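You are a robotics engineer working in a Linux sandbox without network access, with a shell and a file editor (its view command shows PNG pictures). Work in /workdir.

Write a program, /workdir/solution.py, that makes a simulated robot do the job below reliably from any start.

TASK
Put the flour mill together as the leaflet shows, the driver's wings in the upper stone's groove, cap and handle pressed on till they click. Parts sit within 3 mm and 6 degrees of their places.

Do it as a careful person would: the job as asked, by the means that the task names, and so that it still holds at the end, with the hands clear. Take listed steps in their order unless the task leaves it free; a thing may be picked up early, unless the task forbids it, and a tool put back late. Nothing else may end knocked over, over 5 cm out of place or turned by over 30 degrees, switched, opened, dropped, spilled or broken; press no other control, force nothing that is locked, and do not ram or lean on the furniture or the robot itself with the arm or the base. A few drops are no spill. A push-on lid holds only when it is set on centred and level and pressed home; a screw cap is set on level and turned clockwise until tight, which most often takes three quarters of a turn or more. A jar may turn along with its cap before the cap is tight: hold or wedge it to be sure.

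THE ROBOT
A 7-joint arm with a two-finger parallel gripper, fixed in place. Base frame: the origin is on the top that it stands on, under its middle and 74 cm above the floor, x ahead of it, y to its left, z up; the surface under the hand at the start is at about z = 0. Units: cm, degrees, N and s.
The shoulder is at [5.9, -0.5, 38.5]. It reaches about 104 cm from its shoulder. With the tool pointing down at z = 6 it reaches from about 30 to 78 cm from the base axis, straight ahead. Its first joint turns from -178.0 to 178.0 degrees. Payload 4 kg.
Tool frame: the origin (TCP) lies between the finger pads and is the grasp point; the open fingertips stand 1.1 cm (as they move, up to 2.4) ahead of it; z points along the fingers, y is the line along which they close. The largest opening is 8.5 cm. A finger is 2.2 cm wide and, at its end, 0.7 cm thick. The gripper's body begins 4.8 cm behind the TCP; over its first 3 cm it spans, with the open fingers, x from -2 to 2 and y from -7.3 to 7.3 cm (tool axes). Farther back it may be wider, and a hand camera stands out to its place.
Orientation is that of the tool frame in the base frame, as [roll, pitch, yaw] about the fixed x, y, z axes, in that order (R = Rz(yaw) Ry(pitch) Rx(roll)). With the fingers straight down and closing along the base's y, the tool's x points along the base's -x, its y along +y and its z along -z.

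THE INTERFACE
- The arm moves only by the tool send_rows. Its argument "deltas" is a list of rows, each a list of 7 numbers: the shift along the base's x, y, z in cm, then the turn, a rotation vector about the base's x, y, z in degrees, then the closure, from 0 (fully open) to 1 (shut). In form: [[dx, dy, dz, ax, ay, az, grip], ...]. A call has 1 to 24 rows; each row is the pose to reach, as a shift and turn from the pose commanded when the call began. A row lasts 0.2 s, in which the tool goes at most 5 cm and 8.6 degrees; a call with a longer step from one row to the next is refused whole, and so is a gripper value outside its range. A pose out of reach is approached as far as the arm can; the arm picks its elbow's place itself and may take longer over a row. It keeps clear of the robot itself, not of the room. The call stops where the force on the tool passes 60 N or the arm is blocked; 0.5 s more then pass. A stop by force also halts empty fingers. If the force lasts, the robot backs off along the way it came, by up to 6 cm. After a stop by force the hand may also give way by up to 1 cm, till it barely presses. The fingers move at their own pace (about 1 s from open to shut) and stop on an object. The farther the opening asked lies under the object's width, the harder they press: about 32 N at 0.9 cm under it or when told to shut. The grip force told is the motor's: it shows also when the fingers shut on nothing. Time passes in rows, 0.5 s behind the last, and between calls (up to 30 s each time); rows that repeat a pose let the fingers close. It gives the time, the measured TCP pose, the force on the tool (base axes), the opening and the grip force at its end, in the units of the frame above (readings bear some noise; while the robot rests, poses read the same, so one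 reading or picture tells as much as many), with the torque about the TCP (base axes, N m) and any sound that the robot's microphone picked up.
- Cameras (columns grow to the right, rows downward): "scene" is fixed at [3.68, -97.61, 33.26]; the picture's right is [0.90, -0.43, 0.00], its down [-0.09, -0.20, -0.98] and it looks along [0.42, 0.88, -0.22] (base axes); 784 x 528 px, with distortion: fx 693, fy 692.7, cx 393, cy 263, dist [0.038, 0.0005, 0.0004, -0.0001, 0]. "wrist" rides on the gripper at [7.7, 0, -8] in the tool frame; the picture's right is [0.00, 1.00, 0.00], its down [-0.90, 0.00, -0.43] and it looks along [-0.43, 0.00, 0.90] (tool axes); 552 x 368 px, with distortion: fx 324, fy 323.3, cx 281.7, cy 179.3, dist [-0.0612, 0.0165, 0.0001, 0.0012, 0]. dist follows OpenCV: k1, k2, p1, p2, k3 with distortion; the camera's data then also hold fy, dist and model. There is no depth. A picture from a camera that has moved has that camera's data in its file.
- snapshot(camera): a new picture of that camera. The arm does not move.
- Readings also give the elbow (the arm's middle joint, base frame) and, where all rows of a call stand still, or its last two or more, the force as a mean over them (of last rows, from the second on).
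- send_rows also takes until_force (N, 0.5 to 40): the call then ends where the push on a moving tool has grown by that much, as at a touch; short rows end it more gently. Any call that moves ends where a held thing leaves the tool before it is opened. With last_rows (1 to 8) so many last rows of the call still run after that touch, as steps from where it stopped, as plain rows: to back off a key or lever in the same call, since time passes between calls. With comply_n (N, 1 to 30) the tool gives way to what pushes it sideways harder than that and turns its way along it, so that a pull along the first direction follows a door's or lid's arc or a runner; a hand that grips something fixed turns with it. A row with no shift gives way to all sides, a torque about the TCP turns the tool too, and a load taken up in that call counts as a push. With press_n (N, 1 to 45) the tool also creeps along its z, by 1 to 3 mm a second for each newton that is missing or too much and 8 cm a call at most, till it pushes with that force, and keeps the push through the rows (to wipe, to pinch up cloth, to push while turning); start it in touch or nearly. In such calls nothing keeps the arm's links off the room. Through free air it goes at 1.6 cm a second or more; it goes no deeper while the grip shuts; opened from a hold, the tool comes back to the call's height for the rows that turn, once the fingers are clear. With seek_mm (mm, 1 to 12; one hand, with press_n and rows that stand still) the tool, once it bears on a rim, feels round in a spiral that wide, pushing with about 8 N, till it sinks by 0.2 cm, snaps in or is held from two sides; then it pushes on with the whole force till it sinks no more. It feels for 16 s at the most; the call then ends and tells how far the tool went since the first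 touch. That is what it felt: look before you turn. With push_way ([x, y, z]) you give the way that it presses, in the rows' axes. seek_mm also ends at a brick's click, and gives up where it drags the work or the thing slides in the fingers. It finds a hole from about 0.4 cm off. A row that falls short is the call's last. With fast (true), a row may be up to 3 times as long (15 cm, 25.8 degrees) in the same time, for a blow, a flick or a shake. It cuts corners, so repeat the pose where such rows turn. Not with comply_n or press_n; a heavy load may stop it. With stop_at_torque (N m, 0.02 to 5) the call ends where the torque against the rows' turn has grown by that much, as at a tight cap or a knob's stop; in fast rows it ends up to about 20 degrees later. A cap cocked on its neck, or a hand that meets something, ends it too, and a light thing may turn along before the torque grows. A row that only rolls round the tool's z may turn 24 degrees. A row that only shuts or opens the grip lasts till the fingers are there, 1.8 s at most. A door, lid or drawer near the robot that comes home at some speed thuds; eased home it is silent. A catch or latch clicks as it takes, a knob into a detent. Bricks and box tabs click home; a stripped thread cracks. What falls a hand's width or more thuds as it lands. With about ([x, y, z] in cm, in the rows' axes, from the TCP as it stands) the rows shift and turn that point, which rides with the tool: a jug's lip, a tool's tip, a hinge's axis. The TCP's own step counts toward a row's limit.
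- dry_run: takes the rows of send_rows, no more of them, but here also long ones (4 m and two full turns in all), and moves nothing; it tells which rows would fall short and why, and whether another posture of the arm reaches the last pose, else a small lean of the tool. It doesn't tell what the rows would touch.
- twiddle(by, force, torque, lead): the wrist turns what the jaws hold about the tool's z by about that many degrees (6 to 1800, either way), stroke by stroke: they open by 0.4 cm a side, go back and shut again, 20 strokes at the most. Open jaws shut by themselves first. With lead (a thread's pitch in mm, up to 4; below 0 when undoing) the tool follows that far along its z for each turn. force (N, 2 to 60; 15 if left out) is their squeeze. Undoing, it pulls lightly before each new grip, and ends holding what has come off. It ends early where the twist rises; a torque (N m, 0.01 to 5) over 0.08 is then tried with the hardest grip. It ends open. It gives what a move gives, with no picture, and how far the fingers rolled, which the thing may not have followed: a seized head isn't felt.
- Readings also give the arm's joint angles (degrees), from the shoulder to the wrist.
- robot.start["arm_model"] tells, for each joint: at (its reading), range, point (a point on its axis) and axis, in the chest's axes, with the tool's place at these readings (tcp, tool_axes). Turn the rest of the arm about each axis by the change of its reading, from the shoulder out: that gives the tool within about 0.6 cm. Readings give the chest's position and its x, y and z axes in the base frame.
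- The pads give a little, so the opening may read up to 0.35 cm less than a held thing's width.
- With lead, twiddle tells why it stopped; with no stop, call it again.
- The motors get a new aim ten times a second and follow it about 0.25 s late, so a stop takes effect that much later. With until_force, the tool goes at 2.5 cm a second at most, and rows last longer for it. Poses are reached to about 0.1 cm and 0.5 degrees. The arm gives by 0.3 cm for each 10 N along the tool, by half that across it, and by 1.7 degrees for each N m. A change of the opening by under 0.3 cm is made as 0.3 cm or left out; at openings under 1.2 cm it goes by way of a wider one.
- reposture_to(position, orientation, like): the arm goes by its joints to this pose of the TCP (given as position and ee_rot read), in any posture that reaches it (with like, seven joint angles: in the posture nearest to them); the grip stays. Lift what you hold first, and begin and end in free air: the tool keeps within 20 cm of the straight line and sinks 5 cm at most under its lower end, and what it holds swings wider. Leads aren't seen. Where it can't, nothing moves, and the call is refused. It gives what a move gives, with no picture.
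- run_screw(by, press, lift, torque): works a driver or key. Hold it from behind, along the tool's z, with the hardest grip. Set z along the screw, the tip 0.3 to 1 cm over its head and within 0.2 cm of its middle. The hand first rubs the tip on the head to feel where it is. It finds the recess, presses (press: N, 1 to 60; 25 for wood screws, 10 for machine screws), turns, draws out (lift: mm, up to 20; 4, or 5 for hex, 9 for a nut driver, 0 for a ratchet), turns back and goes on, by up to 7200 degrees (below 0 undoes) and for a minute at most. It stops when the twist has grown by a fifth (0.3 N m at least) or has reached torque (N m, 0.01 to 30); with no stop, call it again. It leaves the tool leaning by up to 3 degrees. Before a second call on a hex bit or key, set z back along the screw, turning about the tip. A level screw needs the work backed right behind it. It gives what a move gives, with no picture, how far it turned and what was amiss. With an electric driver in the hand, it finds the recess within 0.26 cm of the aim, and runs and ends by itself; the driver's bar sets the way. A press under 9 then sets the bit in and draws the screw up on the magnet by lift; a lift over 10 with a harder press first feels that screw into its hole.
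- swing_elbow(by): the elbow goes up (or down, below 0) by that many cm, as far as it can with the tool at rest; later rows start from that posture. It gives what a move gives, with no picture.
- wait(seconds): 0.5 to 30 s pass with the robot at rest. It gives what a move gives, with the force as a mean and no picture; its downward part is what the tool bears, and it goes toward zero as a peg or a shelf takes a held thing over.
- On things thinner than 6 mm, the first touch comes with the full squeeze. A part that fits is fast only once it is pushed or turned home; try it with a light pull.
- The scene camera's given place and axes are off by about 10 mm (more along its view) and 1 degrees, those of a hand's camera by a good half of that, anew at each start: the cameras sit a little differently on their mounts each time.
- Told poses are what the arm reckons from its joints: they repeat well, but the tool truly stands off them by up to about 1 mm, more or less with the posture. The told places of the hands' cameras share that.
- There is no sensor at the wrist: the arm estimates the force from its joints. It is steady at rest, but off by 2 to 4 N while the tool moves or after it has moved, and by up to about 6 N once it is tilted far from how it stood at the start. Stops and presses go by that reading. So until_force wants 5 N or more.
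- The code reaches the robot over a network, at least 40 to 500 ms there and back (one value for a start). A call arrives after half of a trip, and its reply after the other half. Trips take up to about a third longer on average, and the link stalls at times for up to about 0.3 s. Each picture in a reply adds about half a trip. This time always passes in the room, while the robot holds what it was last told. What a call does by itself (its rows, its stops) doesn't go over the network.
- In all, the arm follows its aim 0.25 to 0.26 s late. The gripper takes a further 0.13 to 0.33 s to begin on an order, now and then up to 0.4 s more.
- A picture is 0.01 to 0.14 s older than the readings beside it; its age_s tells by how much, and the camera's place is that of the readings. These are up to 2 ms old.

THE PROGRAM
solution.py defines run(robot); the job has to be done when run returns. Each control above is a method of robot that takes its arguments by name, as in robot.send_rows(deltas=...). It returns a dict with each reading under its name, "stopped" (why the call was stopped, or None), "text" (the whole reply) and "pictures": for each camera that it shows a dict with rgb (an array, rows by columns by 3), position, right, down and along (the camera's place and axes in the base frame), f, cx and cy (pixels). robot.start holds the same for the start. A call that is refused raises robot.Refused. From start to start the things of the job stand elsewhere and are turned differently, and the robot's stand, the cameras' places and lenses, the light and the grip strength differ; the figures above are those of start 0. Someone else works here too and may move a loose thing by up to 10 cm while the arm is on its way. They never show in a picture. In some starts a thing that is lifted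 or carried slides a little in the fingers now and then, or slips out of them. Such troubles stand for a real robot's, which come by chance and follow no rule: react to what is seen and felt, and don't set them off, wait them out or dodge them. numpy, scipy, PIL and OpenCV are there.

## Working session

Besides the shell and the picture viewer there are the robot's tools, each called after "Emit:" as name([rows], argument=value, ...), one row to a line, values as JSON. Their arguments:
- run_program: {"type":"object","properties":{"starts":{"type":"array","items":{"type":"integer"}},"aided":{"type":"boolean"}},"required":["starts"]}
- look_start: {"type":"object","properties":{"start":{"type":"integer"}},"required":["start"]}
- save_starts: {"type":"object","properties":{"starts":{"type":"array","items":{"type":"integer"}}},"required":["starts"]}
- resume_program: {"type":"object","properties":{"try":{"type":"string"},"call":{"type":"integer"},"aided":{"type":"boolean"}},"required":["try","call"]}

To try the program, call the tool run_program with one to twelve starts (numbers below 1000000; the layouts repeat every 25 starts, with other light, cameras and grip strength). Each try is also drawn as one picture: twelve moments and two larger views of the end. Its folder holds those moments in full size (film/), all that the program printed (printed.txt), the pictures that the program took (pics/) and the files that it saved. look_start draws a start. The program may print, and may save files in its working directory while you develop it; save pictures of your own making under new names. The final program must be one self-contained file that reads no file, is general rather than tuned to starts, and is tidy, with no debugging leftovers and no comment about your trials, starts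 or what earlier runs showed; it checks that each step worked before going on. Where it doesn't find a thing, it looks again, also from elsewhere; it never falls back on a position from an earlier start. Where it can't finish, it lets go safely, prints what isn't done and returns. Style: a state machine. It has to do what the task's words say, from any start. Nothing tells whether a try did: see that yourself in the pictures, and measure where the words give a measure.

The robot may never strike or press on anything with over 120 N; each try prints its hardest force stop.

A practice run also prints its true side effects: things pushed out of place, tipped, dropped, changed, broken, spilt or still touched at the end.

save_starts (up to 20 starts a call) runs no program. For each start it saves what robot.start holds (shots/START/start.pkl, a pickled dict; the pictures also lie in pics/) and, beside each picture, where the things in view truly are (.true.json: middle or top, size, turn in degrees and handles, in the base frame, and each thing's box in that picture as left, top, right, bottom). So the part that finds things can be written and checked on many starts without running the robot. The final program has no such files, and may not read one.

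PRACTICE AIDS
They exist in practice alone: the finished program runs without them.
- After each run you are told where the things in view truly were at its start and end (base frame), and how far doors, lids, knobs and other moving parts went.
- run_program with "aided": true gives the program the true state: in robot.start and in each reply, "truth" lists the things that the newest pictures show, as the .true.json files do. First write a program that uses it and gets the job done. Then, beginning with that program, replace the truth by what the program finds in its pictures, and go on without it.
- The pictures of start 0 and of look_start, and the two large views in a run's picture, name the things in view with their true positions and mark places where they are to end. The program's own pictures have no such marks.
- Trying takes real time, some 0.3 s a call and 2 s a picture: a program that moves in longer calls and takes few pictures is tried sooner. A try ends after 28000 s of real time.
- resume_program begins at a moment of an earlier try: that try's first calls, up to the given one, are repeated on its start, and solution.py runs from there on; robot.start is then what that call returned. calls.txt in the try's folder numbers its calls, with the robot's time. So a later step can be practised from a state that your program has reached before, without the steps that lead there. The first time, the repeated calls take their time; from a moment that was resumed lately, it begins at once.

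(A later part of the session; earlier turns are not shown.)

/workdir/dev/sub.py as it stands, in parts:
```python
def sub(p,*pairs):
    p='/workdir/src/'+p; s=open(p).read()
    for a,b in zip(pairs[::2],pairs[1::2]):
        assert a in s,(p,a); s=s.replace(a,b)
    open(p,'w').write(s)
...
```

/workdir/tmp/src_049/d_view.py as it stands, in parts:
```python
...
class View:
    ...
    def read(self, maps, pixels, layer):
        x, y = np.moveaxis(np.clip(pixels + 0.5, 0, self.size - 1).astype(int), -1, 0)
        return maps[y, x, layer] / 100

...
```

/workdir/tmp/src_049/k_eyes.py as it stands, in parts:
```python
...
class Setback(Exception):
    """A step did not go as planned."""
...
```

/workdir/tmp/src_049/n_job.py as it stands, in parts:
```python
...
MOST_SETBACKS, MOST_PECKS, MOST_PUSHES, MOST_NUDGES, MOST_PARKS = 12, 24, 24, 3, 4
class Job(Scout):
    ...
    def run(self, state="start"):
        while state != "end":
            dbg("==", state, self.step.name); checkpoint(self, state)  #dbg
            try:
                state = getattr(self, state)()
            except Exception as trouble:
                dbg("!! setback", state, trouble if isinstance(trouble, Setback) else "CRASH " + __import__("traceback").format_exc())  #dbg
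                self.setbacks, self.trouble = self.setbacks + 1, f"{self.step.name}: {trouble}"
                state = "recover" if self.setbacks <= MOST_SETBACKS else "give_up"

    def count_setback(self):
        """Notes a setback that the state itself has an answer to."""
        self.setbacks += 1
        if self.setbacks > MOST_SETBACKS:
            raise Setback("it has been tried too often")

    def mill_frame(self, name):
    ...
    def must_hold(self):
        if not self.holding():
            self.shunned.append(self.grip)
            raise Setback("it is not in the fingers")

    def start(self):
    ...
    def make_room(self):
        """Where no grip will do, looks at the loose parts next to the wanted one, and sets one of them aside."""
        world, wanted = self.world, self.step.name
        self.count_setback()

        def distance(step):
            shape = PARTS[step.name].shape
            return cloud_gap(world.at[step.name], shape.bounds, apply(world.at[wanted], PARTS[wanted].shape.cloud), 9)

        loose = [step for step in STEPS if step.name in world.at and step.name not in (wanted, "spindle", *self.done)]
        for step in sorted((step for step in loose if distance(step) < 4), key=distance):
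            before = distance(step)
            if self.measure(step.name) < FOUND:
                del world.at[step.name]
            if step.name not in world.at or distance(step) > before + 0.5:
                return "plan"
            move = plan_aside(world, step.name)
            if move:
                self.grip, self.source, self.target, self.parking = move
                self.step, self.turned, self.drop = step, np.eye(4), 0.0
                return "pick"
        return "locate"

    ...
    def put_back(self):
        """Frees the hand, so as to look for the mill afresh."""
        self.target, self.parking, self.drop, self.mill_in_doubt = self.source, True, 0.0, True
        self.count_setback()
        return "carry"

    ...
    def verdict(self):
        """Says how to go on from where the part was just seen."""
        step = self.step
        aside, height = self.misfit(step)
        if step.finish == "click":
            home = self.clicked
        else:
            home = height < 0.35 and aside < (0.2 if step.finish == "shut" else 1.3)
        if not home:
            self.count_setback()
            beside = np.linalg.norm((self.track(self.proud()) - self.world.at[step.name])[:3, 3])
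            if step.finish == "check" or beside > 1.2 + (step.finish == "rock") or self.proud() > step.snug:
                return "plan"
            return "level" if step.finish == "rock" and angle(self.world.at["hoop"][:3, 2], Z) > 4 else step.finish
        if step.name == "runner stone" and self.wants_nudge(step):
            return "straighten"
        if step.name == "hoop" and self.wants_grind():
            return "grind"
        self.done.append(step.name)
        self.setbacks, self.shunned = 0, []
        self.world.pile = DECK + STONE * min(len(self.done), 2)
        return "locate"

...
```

View /workdir/tmp/m.png

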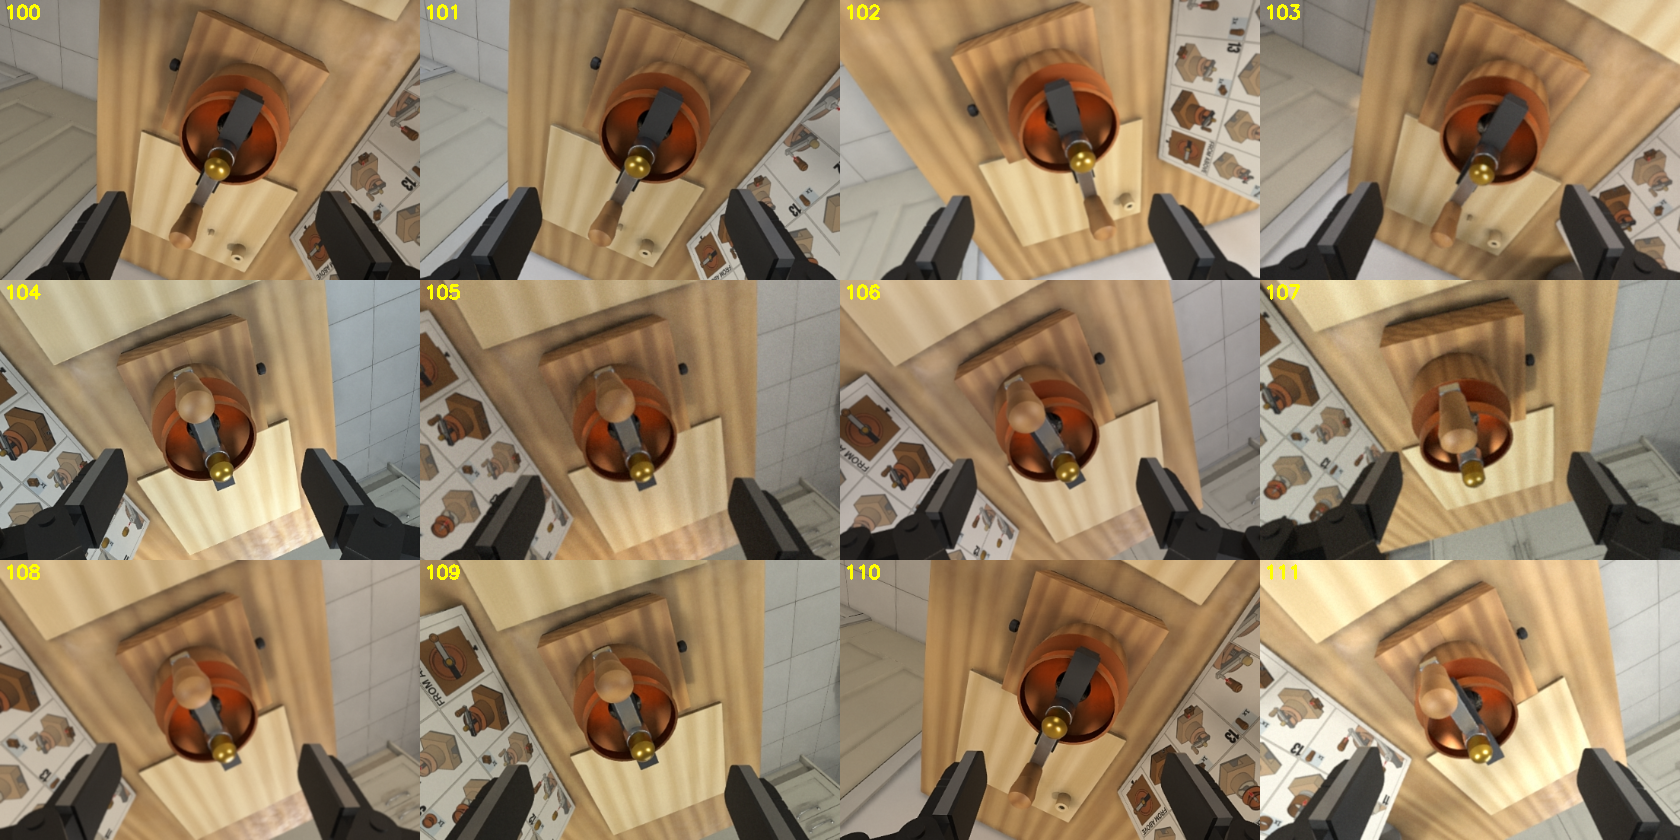

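```bash
cd /workdir && grep -n "count_setback" src/*.py && cat src/j_arm.py src/k_eyes.py | grep -v '#dbg$'
```

```text
src/n_job.py:84:    def count_setback(self):
src/n_job.py:184:            self.count_setback()
src/n_job.py:192:        self.count_setback()
src/n_job.py:391:        self.count_setback()
src/n_job.py:524:            self.count_setback()
src/n_job.py:541:            self.count_setback()


# ----------------------------------------------------------------------------
# The arm
# ----------------------------------------------------------------------------

def camera_pose(picture):
    return pose(picture["position"], Rotation.from_matrix(
        np.c_[picture["right"], picture["down"], picture["along"]]).as_matrix())


class Arm:
    """Moves the robot. It keeps the latest readings, and the aim: the pose last commanded."""

    def __init__(self, robot):
        self.robot = robot
        self.clicks, self.stuck = 0, False
        self.note(robot.start)
        self.aim = self.tool
        self.closure = 0.0
        self.told_mount = inverse(self.tool) @ camera_pose(robot.start["pictures"]["wrist"])

    def note(self, reply):
        self.tool = pose(reply["position"], Rotation.from_euler("xyz", reply["ee_rot"], degrees=True).as_matrix())
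        self.opening = reply["grip_width"]
        self.force = np.array(reply["contact_force"], float)
        self.joints = reply["joint angles"]
        self.elbow = np.array(reply["elbow"], float)
        self.stopped = reply.get("stopped")
        self.clicks += any(line.startswith("heard") and ("snap" in line or "click" in line)
                           for line in reply.get("text", "").splitlines())

    def stance(self):
        now = stance(self.aim)
        now[5] += 360 * round((self.joints[6] - now[5]) / 360)
        return now

    def follow(self, poses, **stops):
        """Goes through the poses, a row each. False if something stopped it."""
        rows = []
        for before, after in zip([self.aim] + poses, poses):
            step = change(before, after)
            count = math.ceil(max(np.linalg.norm(step[:3]) / 4.8, np.linalg.norm(step[3:]) / 8.2, 1))
            rows += [between(before, after, (k + 1) / count) for k in range(count)]
        for first in range(0, len(rows), 24):
            origin, batch = self.aim, rows[first:first + 24]
            self.note(self.robot.send_rows(deltas=[[*map(float, change(origin, row)), self.closure] for row in batch],
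                                           **stops))
            self.aim = batch[-1]
            if self.stopped and "on the row's line" in self.stopped:
                passed = [between(a, b, k / 8) for a, b in zip([origin] + batch, batch) for k in range(9)]
                self.aim = min(passed, key=lambda aim: apart(aim, self.tool))
            elif self.stopped or "press_n" in stops or "comply_n" in stops:
                self.aim = self.tool
            elif apart(self.aim, self.tool) > 2.0:
                self.aim, self.stopped, self.stuck = self.tool, "it fell short", True
            if self.stopped:
                return False
        return True

    def line(self, goal, pace=1.5, **stops):
        """Goes straight to a pose, by pace cm a row."""
        step = change(self.aim, goal)
        count = math.ceil(max(np.linalg.norm(step[:3]) / pace, np.linalg.norm(step[3:]) / (4 * max(pace, 0.3)), 1))
        return self.follow([between(self.aim, goal, (k + 1) / count) for k in range(count)], **stops)

    def move_by(self, offset, pace=1.5, **stops):
        return self.line(within_reach(pose(offset) @ self.aim), pace, **stops)

    def lift_elbow(self, anyway):
        """The elbow drifts aside as the arm moves about; this brings it back on top."""
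        sunk = (elbow_for(self.aim) - self.elbow)[2]
        if sunk > 1.5 or anyway:
            with suppress(self.robot.Refused):
                self.note(self.robot.swing_elbow(by=float(max(sunk, 0) + 0.6)))

    def tangled(self):
        """Whether the joints have drifted far from the posture that the plans reckon with."""
        return self.joints[5] < 0 or abs(self.joints[4]) > 150 or abs(self.joints[0] - stance(self.aim)[0]) > 80

    def reposture(self, goal):
        """Goes to a pose by the joints, into the posture that the plans reckon with."""
        angles = Rotation.from_matrix(goal[:3, :3]).as_euler("xyz", degrees=True)
        self.note(self.robot.reposture_to(position=goal[:3, 3].tolist(), orientation=angles.tolist(),
                                          like=joints_for(goal).tolist()))
        self.aim, self.stuck = self.tool, False

    def open_to(self, opening):
        self.closure = float(np.clip(1 - opening / FULL_OPENING, 0, 1))
        self.follow([self.aim] * 3)

    def picture(self):
        """A picture from the hand, at rest in free air, where the aim can be set right by the readings."""
        self.note(self.robot.wait(seconds=0.5))
        picture = self.robot.snapshot(camera="wrist")["pictures"]["wrist"]
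        self.tool = camera_pose(picture) @ inverse(self.told_mount)
        self.aim = between(self.aim, self.tool, 0.5 if apart(self.aim, self.tool) < 0.3 else 1.0)
        return picture


# ----------------------------------------------------------------------------
# Moving about and looking
# ----------------------------------------------------------------------------

PLAINEST_FIRST = ("hopper", "bed stone", "runner stone", "bar", "driver", "cap", "drawer", "hoop", "crank", "spring",
                  "handle")


class Setback(Exception):
    """A step did not go as planned."""


class Scout:
    """Takes the hand from place to place, and keeps the world up to date with what its camera sees."""

    def __init__(self, robot):
        self.arm = Arm(robot)
        self.world = World()
        self.mount = self.arm.told_mount
        self.table = np.zeros(4)
        self.held = None
        self.in_hand = None
        self.passed_over = ()

    def load(self):
        return (PARTS[self.held].shape, self.in_hand) if self.held else None

    def way_to(self, goal):
        """The legs of a clear way to a pose, or None. A load stays low for as long as it can."""
        here, there = self.arm.stance(), stance(goal)
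        bulk = round(self.arm.opening, 1), self.world.cloud(self.held), self.load()
        first = low_start(self.world, here, there, *bulk) if self.held else []
        rest = first and route(self.world, first[-1][1], there, *bulk)
        return first + rest if rest else route(self.world, here, there, *bulk)

    def elbow_strays(self, poses):
        """Whether the elbow would drift far from its place on top, or toward the wall, on the way through the poses."""
        to_wall = self.world.to_wall
        return any(np.linalg.norm(elbow - top) > 14 or to_wall(elbow) < min(16, to_wall(top) - 6)
                   for elbow, top in zip(elbow_path(self.arm.joints, poses), map(elbow_for, poses)))

    def travel(self, goal, pace):
        """Follows a clear way to a pose, with halts to bring the elbow back. False if something stopped it."""
        legs, to_wall = self.way_to(goal), self.world.to_wall
        if legs is None:
            raise Setback("no clear way")
        for a, b, bulge in legs:
            left = 1.0 if np.abs(b - a).max() > 0.02 else 0.0
            while left > 0.001:
                piece = left / math.ceil(left * abs(b[5] - a[5]) / 70 + 1e-6)
                while piece > 0.07 and self.elbow_strays(leg(a, b, bulge, pace, 1 - left, piece)):
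                    piece *= 0.7
                if not self.arm.follow(leg(a, b, bulge, pace, 1 - left, piece)):
                    return False
                left -= piece
                self.arm.lift_elbow(to_wall(self.arm.elbow) < min(20, to_wall(elbow_for(self.arm.aim)) - 3))
        return True

    def untangle(self):
        """Sets the arm's posture right, high over the table and with the wrist nearly straight."""
        arm = self.arm
        arm.move_by(Z * max(37 - arm.aim[2, 3], 0), 3.0, until_force=20)
        bearing, *_, spin = arm.stance()
        neutral = from_stance([np.clip(bearing, -35, 35), 50, 37, 0, -33, np.clip(spin, -120, 120)])
        with suppress(Setback, arm.robot.Refused):
            self.travel(neutral, 3.0)
            if arm.tool[2, 3] > 32:
                arm.reposture(neutral)

    def go(self, goal, pace=4.5):
        """Goes through free air to a pose."""
        if self.arm.stuck or self.arm.tangled() and not self.held:
            self.untangle()
        if not self.travel(goal, pace):
            raise Setback("stopped on the way: " + self.arm.stopped)

    def snap(self):
        view = View(self.arm.picture(), self.arm.tool, self.mount, self.table)
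        view.hand = (hand_shape(self.arm.opening), self.arm.tool)
        view.screens = [view.hand]
        return view

    def screened(self, views, *without):
        for view in views:
            view.screens = [view.hand] + self.world.things(self.held, *without)
            if self.held and self.held not in without:
                view.screens.append((PARTS[self.held].shape, view.tool @ self.in_hand))
        return views

    def look(self, target, distance, slant, count, name=None, eyes=()):
        """Pictures of a place from several sides; if a part is named, with little in front of it."""
        views, eyes, cloud = [], list(eyes), self.world.cloud()
        specks = apply(self.world.at[name], self.world.shapes[name].specks) if name else np.array([target])
        for _ in range(count):
            choices = []
            for cost, tool in viewpoints(self.mount, np.asarray(target), distance, slant, eyes, self.arm.stance()[5]):
                if len(choices) == 25:
                    break
                if self.world.room(tool, FULL_OPENING, cloud) > 2.0:
                    eye, covered = (tool @ self.mount)[:3, 3], np.zeros(len(specks), bool)
                    for shape, at in self.world.things(name):
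                        covered |= hidden(shape, apply(inverse(at), eye), apply(inverse(at), specks))
                    choices.append((cost + 5 * covered.mean(), tool))
            choices.sort(key=lambda choice: choice[0])
            goal = next((tool for _, tool in choices[:6] if self.way_to(tool)), None)
            if goal is None:
                return views + (self.look(target, distance + 6, slant, count - len(views), name, eyes)
                                if distance < 70 else [])
            self.go(goal)
            views.append(self.snap())
            eyes.append(views[-1].eye)
        return views

    def seek(self, name, views, region=True, propped=False):
        """Searches the views for a thing, in a region of the plan. Gives its likeness and pose."""
        part, world = PARTS[name], self.world
        shape, floor = part.shape, world.ground_of(name)
        free = world.free_plan(name, "peg", *self.passed_over) > 1.0
        if name == "board":
            free &= world.floor(SQUARES).reshape(free.shape) == 0
        amount = plan_map(shape.stuff[0], floor(SQUARES, 0.0) + part.sprawl[:, 2].max() / 2, self.screened(views, name))
        allowed = (free | propped) & (world.table > 2) & region
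        spots, reach = likely_spots(part, amount, free, allowed, 4), max(3.0, 0.45 * shape.radius)
        if name == "housing":
            spots += likely_spots(Part(bush_shape(), 0), plan_map(STEEL, BUSH_TOP, views), free, allowed, 4)
        hints = self.spindle_hints(views, allowed) if name == "spindle" else []
        score, at = search(part, spots, views, floor, reach, propped, hints)
        if score < FOUND and shape.radius > 10:
            everywhere = SQUARES[(SQUARES % int(1.4 * reach) == 0).all(1) & allowed.ravel()]
            score, at = max((score, at), search(part, everywhere, views, floor, reach), key=score_of)
        return score, at

    def spindle_hints(self, views, allowed):
        """Likely poses of the spindle, which may stand in its socket or have come to lean at any slant."""
        def is_allowed(points):
            return sample(allowed.astype(np.float32), points[:, None, 1::-1] - PLAN[0, 0, ::-1])[:, 0] > 0.5

        socket, ends = self.world.at.get("socket"), stretches(views)
        hints = [socket @ turn(z=yaw) for yaw in (0, 30, 60) if socket is not None and is_allowed(socket[None, :3, 3])]
        if len(ends):
            known = np.vstack([apply(at, shape.cloud) for shape, at in self.world.things("spindle")])
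            strange = is_allowed(ends.mean(1)) & (KDTree(known).query(ends)[0].max(1) > 1.0)
            hints += rod_poses(PARTS["spindle"].shape, ends[strange], views)
        return hints

    def survey(self, aside):
        """Looks round, turned aside by some degrees; learns how the camera sits, and notes where things are."""
        world = self.world = World()
        self.arm.open_to(FULL_OPENING)
        self.arm.move_by(Z * max(38 - self.arm.tool[2, 3], 0), 4)
        views = []
        for bearing, radius, out in ((45, 42, -10), (35, 54, -28), (0, 54, -28), (-35, 54, -28), (-45, 42, -10),
                                     (0, 40, -5)):
            self.go(from_stance([bearing + aside, radius, 47, 0, out, 0]))
            views.append(self.snap())
        self.table = table_colour(views)
        for view in views:
            view.table = self.table
        world.table = table_top(views)
        region = True
        for name in ("housing", "leaflet"):
            score, at = self.seek(name, views, region)
            if score < FOUND - 0.08:
                raise Setback(f"the {name} is not to be seen")
            world.at[name], region = at, np.linalg.norm(PLAN - at[:2, 3], axis=2) < 45
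        world.unseen_below = 17.5
        views += self.calibrate(views)
        self.find_boards(views)
        for board in world.boards:
            eyes = []
            for x, y in ((-7, -7), (7, -7), (7, 7), (-7, 7)):
                views += self.look(apply(board, (x, y, BOARD)), 40, 18, 1, eyes=eyes[-1:])
                eyes.append(views[-1].eye)
        world.table = table_top(self.screened(views))
        facing = world.at["housing"][:3, 0]
        world.wall = facing, (SQUARES[world.table.ravel() > 0] @ facing[:2]).max()
        world.at["leaflet"] = settle(PARTS["leaflet"].shape, world.at["leaflet"], self.screened(views, "leaflet"), 1.5)
        self.find_boards(views)
        self.find_socket(views)
        for name in 2 * PLAINEST_FIRST:
            if name not in world.at:
                score, at = self.seek(name, views)
                if score > FOUND:
                    world.at[name] = at
        world.unseen_below = 0.0

    def calibrate(self, older):
        """Learns the camera's true place on the hand from close views of the housing, from all round."""
        world, part = self.world, PARTS["housing"]
        views, centre = [], apply(world.at["housing"], (0, -1.25, DECK))
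        for distance, slant in ((30, 5), (25, 30), (23, 20), (28, 35), (22, 15), (25, 30), (34, 25)):
            views += self.look(centre, distance, slant, 1, eyes=[view.eye for view in views])
        _, at = search(part, [centre[:2]], self.screened(views, "housing"), world.floor, 2.5)
        self.mount, (world.at["housing"],) = calibrate([(part.shape, on_table(at))], views, self.mount,
                                                       np.geomspace(10, 1, 20))
        for view in older + views:
            view.mounted(self.mount)
        return views

    def find_boards(self, views):
        self.world.boards = []
        for _ in range(2):
            score, at = self.seek("board", views)
            if score > FOUND - 0.08:
                self.world.boards.append(settle(PARTS["board"].shape, at, views, 0.5))

    def find_socket(self, views):
        """Finds the corner of a board at which the spindle stands in its socket."""
        shape, moves, guesses = PARTS["spindle"].shape + SOCKET + PEG, lattice(2.4, 0.3), []
        for board, yaw in product(self.world.boards, (0, 90, 180, 270)):
            at = board @ turn(z=yaw) @ SOCKET_AT
            near = clearest(self.screened(views), shape, at, 5)
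            scores = likeness(shape, at, near, moves, 0.2)
            guesses.append((scores.max(), pose(moves[scores.argmax()]) @ at))
        score, at = max(guesses, key=score_of, default=(0, None))
        if score > 0.25:
            self.world.at.update(socket=at, peg=at, spindle=at)

    def measure(self, name):
        """Looks closely at a loose part where it is thought to be. Gives how well it matches there."""
        part, world = PARTS[name], self.world
        centre = apply(world.at[name], part.shape.middle)
        if name == "spindle" and world.at[name][2, 2] > 0.9:
            views = self.screened(self.look(centre + 3 * Z, 22, 45, 3, name), name)
            at = max((fit(part.shape, world.at[name] @ turn(z=yaw), views, leeway((0.15, 0.15, 0.1), (2, 2, 20)),
                          about=np.zeros(3))[0] for yaw in (0, 22, 45, 67)),
                     key=lambda at: likeness(part.shape, at, views)[0])
            score = likeness(part.shape, at, views)[0]
        else:
            views = self.screened(self.look(centre, 16 + 1.2 * part.shape.radius, 28, 3, name), name)
            floor = world.ground_of(name)
            score, at = search(part, [centre[:2]], views, floor, 2.0, name != "housing", [world.at[name]])
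            if at is not None:
                score, at = polish(part.shape, at, views, floor)
        if score > FOUND:
            world.at[name] = at
        return score

    def find(self, name):
        """Looks for a part that is not where it was thought to be: round about there, then all over the table."""
        world = self.world
        last, best = world.at.pop(name, None), (FOUND, None)
        grid = SQUARES[(SQUARES % 28 == 0).all(1) & (world.table.ravel() > 0)]
        grid = grid[np.abs(np.linalg.norm(grid - SHOULDER_AT[:2], axis=1) - 60) < 42]
        rounds = [(sorted(grid, key=heading), 1, world.table > -1)]
        if last is not None:
            rounds.insert(0, ([last[:2, 3]], 3, np.linalg.norm(PLAN - last[:2, 3], axis=2) < 20))
            world.keep_out = apply(last, PARTS[name].shape.cloud)
        for places, count, region in rounds:
            views = [view for x, y in places for view in self.look((x, y, 2.0), 38, 20, count)]
            for _ in range(3):
                score, at = self.seek(name, views, region, name != "housing")
                if score < FOUND - 0.1:
                    break
                world.at[name] = at
                best = max(best, (self.measure(name), world.at.pop(name)), key=score_of)
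                if best[0] > SURE - 0.04:
                    break
                region = region & (np.linalg.norm(PLAN - apply(at, PARTS[name].shape.middle)[:2], axis=2) > 4)
            if best[0] > SURE - 0.04:
                break
        if best[1] is not None:
            world.at[name], world.keep_out = best[1], world.keep_out[:0]
        return best[1] is not None
```

```bash
cd /workdir && cat src/h_world.py src/i_plan.py | grep -v '#dbg$'; cat dev/sub.py dev/sm.sh
```

```text
# ----------------------------------------------------------------------------
# What is known to be where, and how much room that leaves the hand
# ----------------------------------------------------------------------------

class World:
    def __init__(self):
        self.shapes = {name: part.shape for name, part in PARTS.items()}
        self.shapes.update(stand=ROBOT_STAND, socket=SOCKET, peg=PEG)
        self.at = {"stand": np.eye(4)}
        self.boards = []
        self.keep_out = np.zeros((0, 3))
        self.table = np.zeros(PLAN.shape[:2])
        self.unseen_below = 27.0
        self.pile = DECK
        self.wall = (X, math.inf)

    def things(self, *without):
        return [(self.shapes[name], at) for name, at in self.at.items() if name not in without]

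    def cloud(self, *without):
        return np.vstack([apply(at, shape.cloud) for shape, at in self.things(*without)] + [self.keep_out])

    def floor(self, points, margin=0.0):
        """The height of the table or board under each point."""
        height = np.zeros(len(points))
        for board in self.boards:
            local = (points[:, :2] - board[:2, 3]) @ board[:2, :2]
            height[(np.abs(local) < np.array([14, 15]) + margin).all(1)] = BOARD
        return height

    def ledge(self, points, margin=0.0):
        """The height of the floor, or of the mill, on which a loose thing would lie at each point."""
        height = self.floor(points, margin)
        if "housing" in self.at:
            local = (points[:, :2] - self.at["housing"][:2, 3]) @ self.at["housing"][:2, :2]
            height[(np.abs(local + (0, 1.25)) < np.array([8.5, 8.25]) + margin).all(1)] = DECK
            height[np.linalg.norm(local, axis=1) < 5 + margin] = self.pile
        return height

    def ground_of(self, name):
        """The heights on which a thing may lie, as a function like ledge."""
        return self.ledge if self.shapes[name].radius < 10 else lambda points, margin: np.zeros(len(points))

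    def height_over_floor(self, points):
        return (points[:, 2] - np.maximum(self.floor(points, 0.4), self.unseen_below)).min()

    def to_wall(self, points):
        facing, wall = self.wall
        return wall - np.max(points @ facing)

    def free_plan(self, *without):
        """For each square of the plan, how far it is from the things."""
        free = np.ones(PLAN.shape[:2], np.uint8)
        for shape, at in self.things(*without):
            squares = np.round(apply(at, shape.corners)[:, 1::-1] - PLAN[0, 0, ::-1]).astype(np.int32)
            cv2.fillConvexPoly(free, cv2.convexHull(squares), 0)
        return cv2.distanceTransform(free, cv2.DIST_L2, 3)

    def gap(self, frame, boxes, cloud):
        """How near boxes that ride with a frame come to the floor or to a cloud of points."""
        corners = apply(frame, corners_of(boxes))
        return min(cloud_gap(frame, boxes, cloud), self.height_over_floor(corners), self.to_wall(corners))

    def room(self, tool, opening, cloud, held=None):
        """The least gap that the hand, and a thing held at a pose in the tool's frame, leave."""
        gaps = [self.gap(tool, finger_boxes(opening), cloud), self.gap(tool, BODY_BOXES, cloud) - 0.2,
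                self.to_wall(elbow_for(tool)) - 14.0]
        if held:
            shape, in_hand = held
            gaps.append(self.gap(tool @ in_hand, shape.bounds, cloud))
        return min(gaps)


# ----------------------------------------------------------------------------
# Planning grips, viewpoints and routes
# ----------------------------------------------------------------------------

Grip = namedtuple("Grip", "cost tool width centre")
Hold = namedtuple("Hold", "cost at tool opening way")
NO_HOLD = Hold(math.inf, None, None, None, None)
REGRIP = 7.0


@lru_cache(None)
def grips_of(part):
    """The ways to hold a part. Each tool pose is in the part's frame."""
    grips = []
    for frame, width, cost, tilts, depths in part.pinches:
        for tilt, side in product(tilts, (0, 180)):
            for depth, shallow in depths:
                tool = frame @ turn(y=tilt) @ turn(z=side) @ DOWN @ shift(z=depth - fingertip(width))
                hand = np.r_[finger_boxes(width + 0.6), BODY_BOXES]
                if cloud_gap(tool, hand, part.shape.cloud) > 0.02:
                    grips.append(Grip(cost + shallow, tool, width, frame[:3, 3]))
    return grips


def kinship(grip, other):
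    """1 for much the same grip, a half for the same with the hand turned round, else 0."""
    along, across = (angle(grip.tool[:3, axis], other.tool[:3, axis]) for axis in (2, 1))
    return (along < 15) * ((across < 15) + 0.5 * (across > 165))


def effort(tool):
    tilt = angle(tool[:3, 2], -Z)
    return math.inf if tilt > 72 else strain(tool) + (tilt / 40) ** 2


def way_up(tool):
    """Upward, in the plane of the pads."""
    return unit(Z - tool[:3, 1] * tool[2, 1])


def best_hold(world, part, grip, poses, cloud, rise):
    """The best way to use a grip on a part at one of several poses. The open hand comes and goes from above,
    or, where no rise is needed, along the fingers."""
    best = NO_HOLD
    for cost, k in sorted((effort(at @ grip.tool), k) for k, at in enumerate(poses)):
        if cost >= best.cost:
            break
        at, tool = poses[k], poses[k] @ grip.tool
        shut = world.room(tool, grip.width, cloud)
        if shut < 0.05 or abs(tool[2, 1]) > 0.8:
            continue
        around = np.vstack([cloud, apply(at, part.shape.cloud)])
        ways = [(way_up(tool), 0.0)] + [(-tool[:3, 2], 1.0)] * (not rise and angle(way_up(tool), -tool[:3, 2]) > 15)
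        for (way, dearer), slack in product(ways, (2.0, 1.3, 0.8)):
            above = [pose(way * height) @ tool for height in np.arange(0, max(rise, 5) + 2, 2.0)]
            if cost + dearer >= best.cost or math.isinf(strain(above[-1])):
                continue
            opening, gap = min(grip.width + slack, FULL_OPENING), shut
            for stage in above:
                gap = min(gap, world.room(stage, opening, around)) if gap >= 0.05 else gap
            total = cost + dearer + (max(0.6 - gap, 0) / 0.28) ** 2
            if gap >= 0.05 and total < best.cost:
                best = Hold(total, at, tool, opening, way)
    return best


class Site:
    """A place where a part lies or is to be put. Its holds are worked out as they are asked for."""

    def __init__(self, world, part, at, cloud, rise=0.0):
        self.world, self.part, self.at, self.rise = world, part, at, rise
        self.cloud = cloud[np.linalg.norm(cloud - at[:3, 3], axis=1) < 48]
        self.poses = [at @ same for same in part.turns]
        self.holds = {}
        self.least = np.array([min(effort(p @ grip.tool) for p in self.poses) for grip in grips_of(part)])

    def hold(self, k):
        if k not in self.holds:
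            self.holds[k] = best_hold(self.world, self.part, grips_of(self.part)[k], self.poses, self.cloud, self.rise)
        return self.holds[k]


def best_move(source, target, shunned=(), limit=math.inf):
    """The cheapest grip that serves at both sites: its cost, the grip and the two holds."""
    grips = grips_of(source.part)
    extra = np.array([grip.cost + sum(2.0 * kinship(grip, old) for old in shunned) for grip in grips])
    least = source.least + target.least + extra
    best = (limit, None, None, None)
    for k in np.argsort(least):
        if least[k] >= best[0]:
            break
        if source.hold(k).cost + target.least[k] + extra[k] < best[0]:
            total = source.hold(k).cost + target.hold(k).cost + extra[k]
            if total < best[0]:
                best = (total, grips[k], source.hold(k), target.hold(k))
    return best


def parking_place(world, name, without):
    """A clear, flat place within easy reach for a part to be set down."""
    size, arms = PARTS[name].shape.radius + 1.5, SQUARES - SHOULDER_AT[:2]
    level = world.floor(SQUARES, size) == world.floor(SQUARES, -size)
    free = np.minimum(world.free_plan(*without), world.table).ravel()
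    awkward = (0.4 * np.abs(np.linalg.norm(arms, axis=1) - 48)
               + 0.3 * np.maximum(np.abs(np.degrees(np.arctan2(arms[:, 1], arms[:, 0]))) - 55, 0))
    worth = (np.minimum(free, size + 8) - awkward - 0.15 * np.linalg.norm(SQUARES - world.at[name][:2, 3], axis=1)
             - 99 * (free < size) - 99 * ~level)
    spot = SQUARES[worth.argmax()]
    return shift(*spot, world.floor(spot[None])[0])


def parking_sites(world, name, place, cloud, rests):
    """Sites at a place: in the rests given, and in the one that the part is in now."""
    part, at = PARTS[name], world.at[name]
    present = max(part.rests, key=lambda rest: max((rest @ same)[2, :3] @ at[2, :3] for same in part.turns))
    return [Site(world, part, place @ turn(z=yaw) @ rest, cloud)
            for rest in rests + [present] * all(rest is not present for rest in rests)
            for yaw in range(0, 360 if abs(rest[2, 2]) < 0.9 else part.period or 1, 45)]


def regrip_stops(world, name, target, cloud):
    """Sites where a part can be set down on its way, each with the cost of going on from there to the target."""
    part, place = PARTS[name], parking_place(world, name, [name])
    steady = [rest for rest in part.rests if rest[2, 2] > -0.5]
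    stops = [stop for stop in parking_sites(world, name, place, cloud, steady)
             if name != "spindle" or stop.at[2, 2] < 0.5]
    onward = [best_move(stop, target)[0] + REGRIP for stop in stops]
    for k, lean in product(range(len(stops)), part.leans):
        if stops[k].at[2, 2] > 0.9:
            stops.append(Site(world, part, stops[k].at @ inverse(part.rests[0]) @ lean, cloud))
            onward.append(onward[k])
    for k in 2 * [k for k, cost in enumerate(onward) if cost > 2 * REGRIP + 4]:
        for j in np.argsort(onward)[:24]:
            after = onward[j] + REGRIP
            if after < onward[k]:
                onward[k] = best_move(stops[k], stops[j], (), onward[k] - after)[0] + after
    return sorted(zip(onward, stops), key=score_of)


def plan_move(world, name, seat, rise, shunned):
    """The next move of a part toward its seat, by way of regrips if need be: grip, holds, and if it parks."""
    part, cloud = PARTS[name], world.cloud(name)
    source, target = Site(world, part, world.at[name], cloud), Site(world, part, seat, cloud, rise)
    cost, *move = best_move(source, target, shunned)
    parks = False
    if cost > REGRIP + 4:
        for onward, stop in regrip_stops(world, name, target, cloud):
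            if onward < cost:
                first, *option = best_move(source, stop, shunned, cost - onward)
                if option[0] is not None:
                    cost, move, parks = first + onward, option, True
    return None if math.isinf(cost) else (*move, parks)


def plan_aside(world, name):
    """A move that takes a part out of the way, in the form that plan_move gives."""
    cloud = world.cloud(name)
    source = Site(world, PARTS[name], world.at[name], cloud)
    stops = parking_sites(world, name, parking_place(world, name, []), cloud, [])
    cost, *move = min((best_move(source, stop) for stop in stops), key=score_of)
    return None if math.isinf(cost) else (*move, True)


def viewpoints(mount, target, distance, slant, others, spin):
    """Tool poses that aim the camera at a target, best first: at ease, at the slant, and unlike the other eyes."""
    options = []
    for lean, out, roll in product(range(-45, 46, 15), range(-60, 46, 15), range(-135, 136, 15)):
        if math.hypot(lean, out) <= 62:
            tool = turn(z=heading(target - SHOULDER_AT)) @ turn(lean, out) @ turn(z=roll) @ DOWN
            camera = tool @ mount
            tool[:3, 3] = target - camera[:3, 3] - camera[:3, 2] * distance
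            alike = sum(max(0.0, 1 - angle(camera[:3, 2], target - eye) / 42) for eye in others)
            cost = (strain(tool) + ((angle(camera[:3, 2], -Z) - slant) / 15) ** 2 + 5 * alike
                    + abs(roll - spin) / 250 + (math.hypot(lean, out) / 30) ** 2)
            if cost < 12:
                options.append((cost, tool))
    return sorted(options, key=lambda option: option[0])


def leg(a, b, bulge=0.0, pace=1.5, begin=0.0, piece=1.0):
    """Poses along a piece of the way from one stance to another, starting and ending gently."""
    span = b - a
    length = math.hypot(math.radians(span[0]) * max(a[1], b[1]), abs(span[1]) + 2 * abs(bulge), span[2])
    turning = np.linalg.norm(span[3:5]) + abs(span[5]) + abs(span[0])
    count = math.ceil(1.6 * piece * max(length / pace, turning / min(7.0, 4 * pace)))
    shares = begin + piece * (1 - np.cos(np.arange(1, count + 1) * math.pi / max(count, 1))) / 2
    return [within_reach(from_stance(a + span * s + np.array([0, bulge * math.sin(math.pi * s), 0, 0, 0, 0])))
            for s in shares]


def route(world, a, b, opening, cloud, held):
    """The lowest clear way between two stances: up, over and down, as (from, to, bulge) legs. None if there is none."""
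    def clear(poses, need):
        return all(passable(tool) and world.room(tool, opening, cloud, held) >= need(tool)
                   for tool in poses[::4] + poses[2::4] + poses[1::2])

    first, last = within_reach(from_stance(a)), within_reach(from_stance(b))
    gaps = [min(world.room(tool, opening, cloud, held) - 0.15, 0.8) for tool in (first, last)]

    def in_passing(tool):
        grown = (gap + 0.25 * np.linalg.norm(tool[:3, 3] - end[:3, 3]) for gap, end in zip(gaps, (first, last)))
        return min(2.0, *grown)

    if clear(leg(a, b), in_passing):
        return [(a, b, 0.0)]
    for height in np.arange(min(a[2], b[2]) + 3, 58, 3.0):
        up, over = a.copy(), b.copy()
        up[2], over[2] = max(a[2], height), max(b[2], height)
        for bulge in (0.0, 7.0, -7.0):
            if (clear(leg(up, over, bulge), in_passing) and clear(leg(a, up), lambda tool: gaps[0])
                    and clear(leg(over, b), lambda tool: gaps[1])):
                return [(a, up, 0.0), (up, over, bulge), (over, b, 0.0)]
    return None


def low_start(world, a, b, opening, cloud, held):
    """Legs that take a load as far toward a higher stance as it can go close over the table."""
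    best, legs = 0.0, []
    for rise in np.arange(0, min(b[2] - a[2] - 4, 7), 1.5):
        up, over, share = a.copy(), b.copy(), 0.0
        up[2] = over[2] = a[2] + rise
        for further in np.linspace(0, 1, 31)[1:]:
            tool = within_reach(from_stance(up + (over - up) * further))
            if not passable(tool) or world.room(tool, opening, cloud, held) < min(1.0 + 12 * further, 2.4):
                break
            share = further
        if share - 0.05 * rise > max(best, 0.15):
            best, legs = share - 0.05 * rise, [(a, up, 0.0), (up, up + (over - up) * share, 0.0)]
    return legs
def sub(p,*pairs):
    p='/workdir/src/'+p; s=open(p).read()
    for a,b in zip(pairs[::2],pairs[1::2]):
        assert a in s,(p,a); s=s.replace(a,b)
    open(p,'w').write(s)
def cut(p,a,b,new):
    p='/workdir/src/'+p; s=open(p).read(); i=s.index(a); j=s.index(b,i+1) if b else len(s)
    open(p,'w').write(s[:i]+new+s[j:])
#!/bin/bash
# usage: sm.sh RUN : setbacks and oddities per start
for d in $(ls -d /workdir/runs/$1* | sort -V); do
  f=$d/log.txt; echo "#### $(basename $d): $(tail -1 $d/printed.txt | cut -c1-50) | $(grep '\[time' $f | tail -1 | cut -c10-)"
  awk '/^== /{st=$2; p=$0; sub(/^== [a-z_]* /,"",p)} /^!!/{sub(/!! setback /,""); print "  "p": "substr($0,1,70)} /\*\*\*/{print "  "substr($0,1,24)"... far from truth"} /^plan.*True$/{print "  "p": parks"} /descend/{n[p]++} /^== straighten/{print "  nudge "p} /^== put_back/{print "  put_back "p} END{s=""; for(k in n) if(n[k]>2) s=s" "k":"n[k]; if(s) print "  pecks"s}' $f | grep -v 'seek leaflet\|seek housing' | uniq -c | sed 's,^ *1 ,,' | head -14
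done
```

```bash
cd /workdir && python - <<'E'
exec(open('dev/sub.py').read())
sub('n_job.py',
'''                self.setbacks, self.trouble = self.setbacks + 1, f"{self.step.name}: {trouble}"
                state = "recover" if self.setbacks <= MOST_SETBACKS else "give_up"

    def count_setback(self):
        """Notes a setback that the state itself has an answer to."""
        self.setbacks += 1
        if self.setbacks > MOST_SETBACKS:
            raise Setback("it has been tried too often")
''','''                state = "recover" if self.note_setback(trouble) else "give_up"

    def note_setback(self, trouble):
        """Counts a setback and tells of it. False once the part has had too many."""
        self.setbacks, self.trouble = self.setbacks + 1, f"{self.step.name}: {trouble}"
        print(f"Setback with the {self.trouble}.")
        return self.setbacks <= MOST_SETBACKS

    def bear_with(self, trouble):
        """Notes a setback that the state itself has an answer to."""
        if not self.note_setback(trouble):
            raise Setback("it has been tried too often")
''',
'''            self.shunned.append(self.grip)
            self.count_setback()
''','''            self.shunned.append(self.grip)
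            self.bear_with("it needs yet another grip")
''',
'''        world, wanted = self.world, self.step.name
        self.count_setback()
''','''        world, wanted = self.world, self.step.name
        self.bear_with("there is no room to grip it")
''',
'''0.0, True
        self.count_setback()
''','''0.0, True
        self.bear_with("the mill may have moved")
''',
'''            self.count_setback()
            world.at[name] = left_at
''','''            self.bear_with("it is not on the mill")
            world.at[name] = left_at
''',
'''        if not home:
            self.count_setback()
''','''        if not home:
            self.bear_with("it is not home")
''')
E
grep -n "count_setback" src/*.py dev/rec.py; dev/build.sh 99; cp -r src tmp/src_050
```

```text
lint done
```

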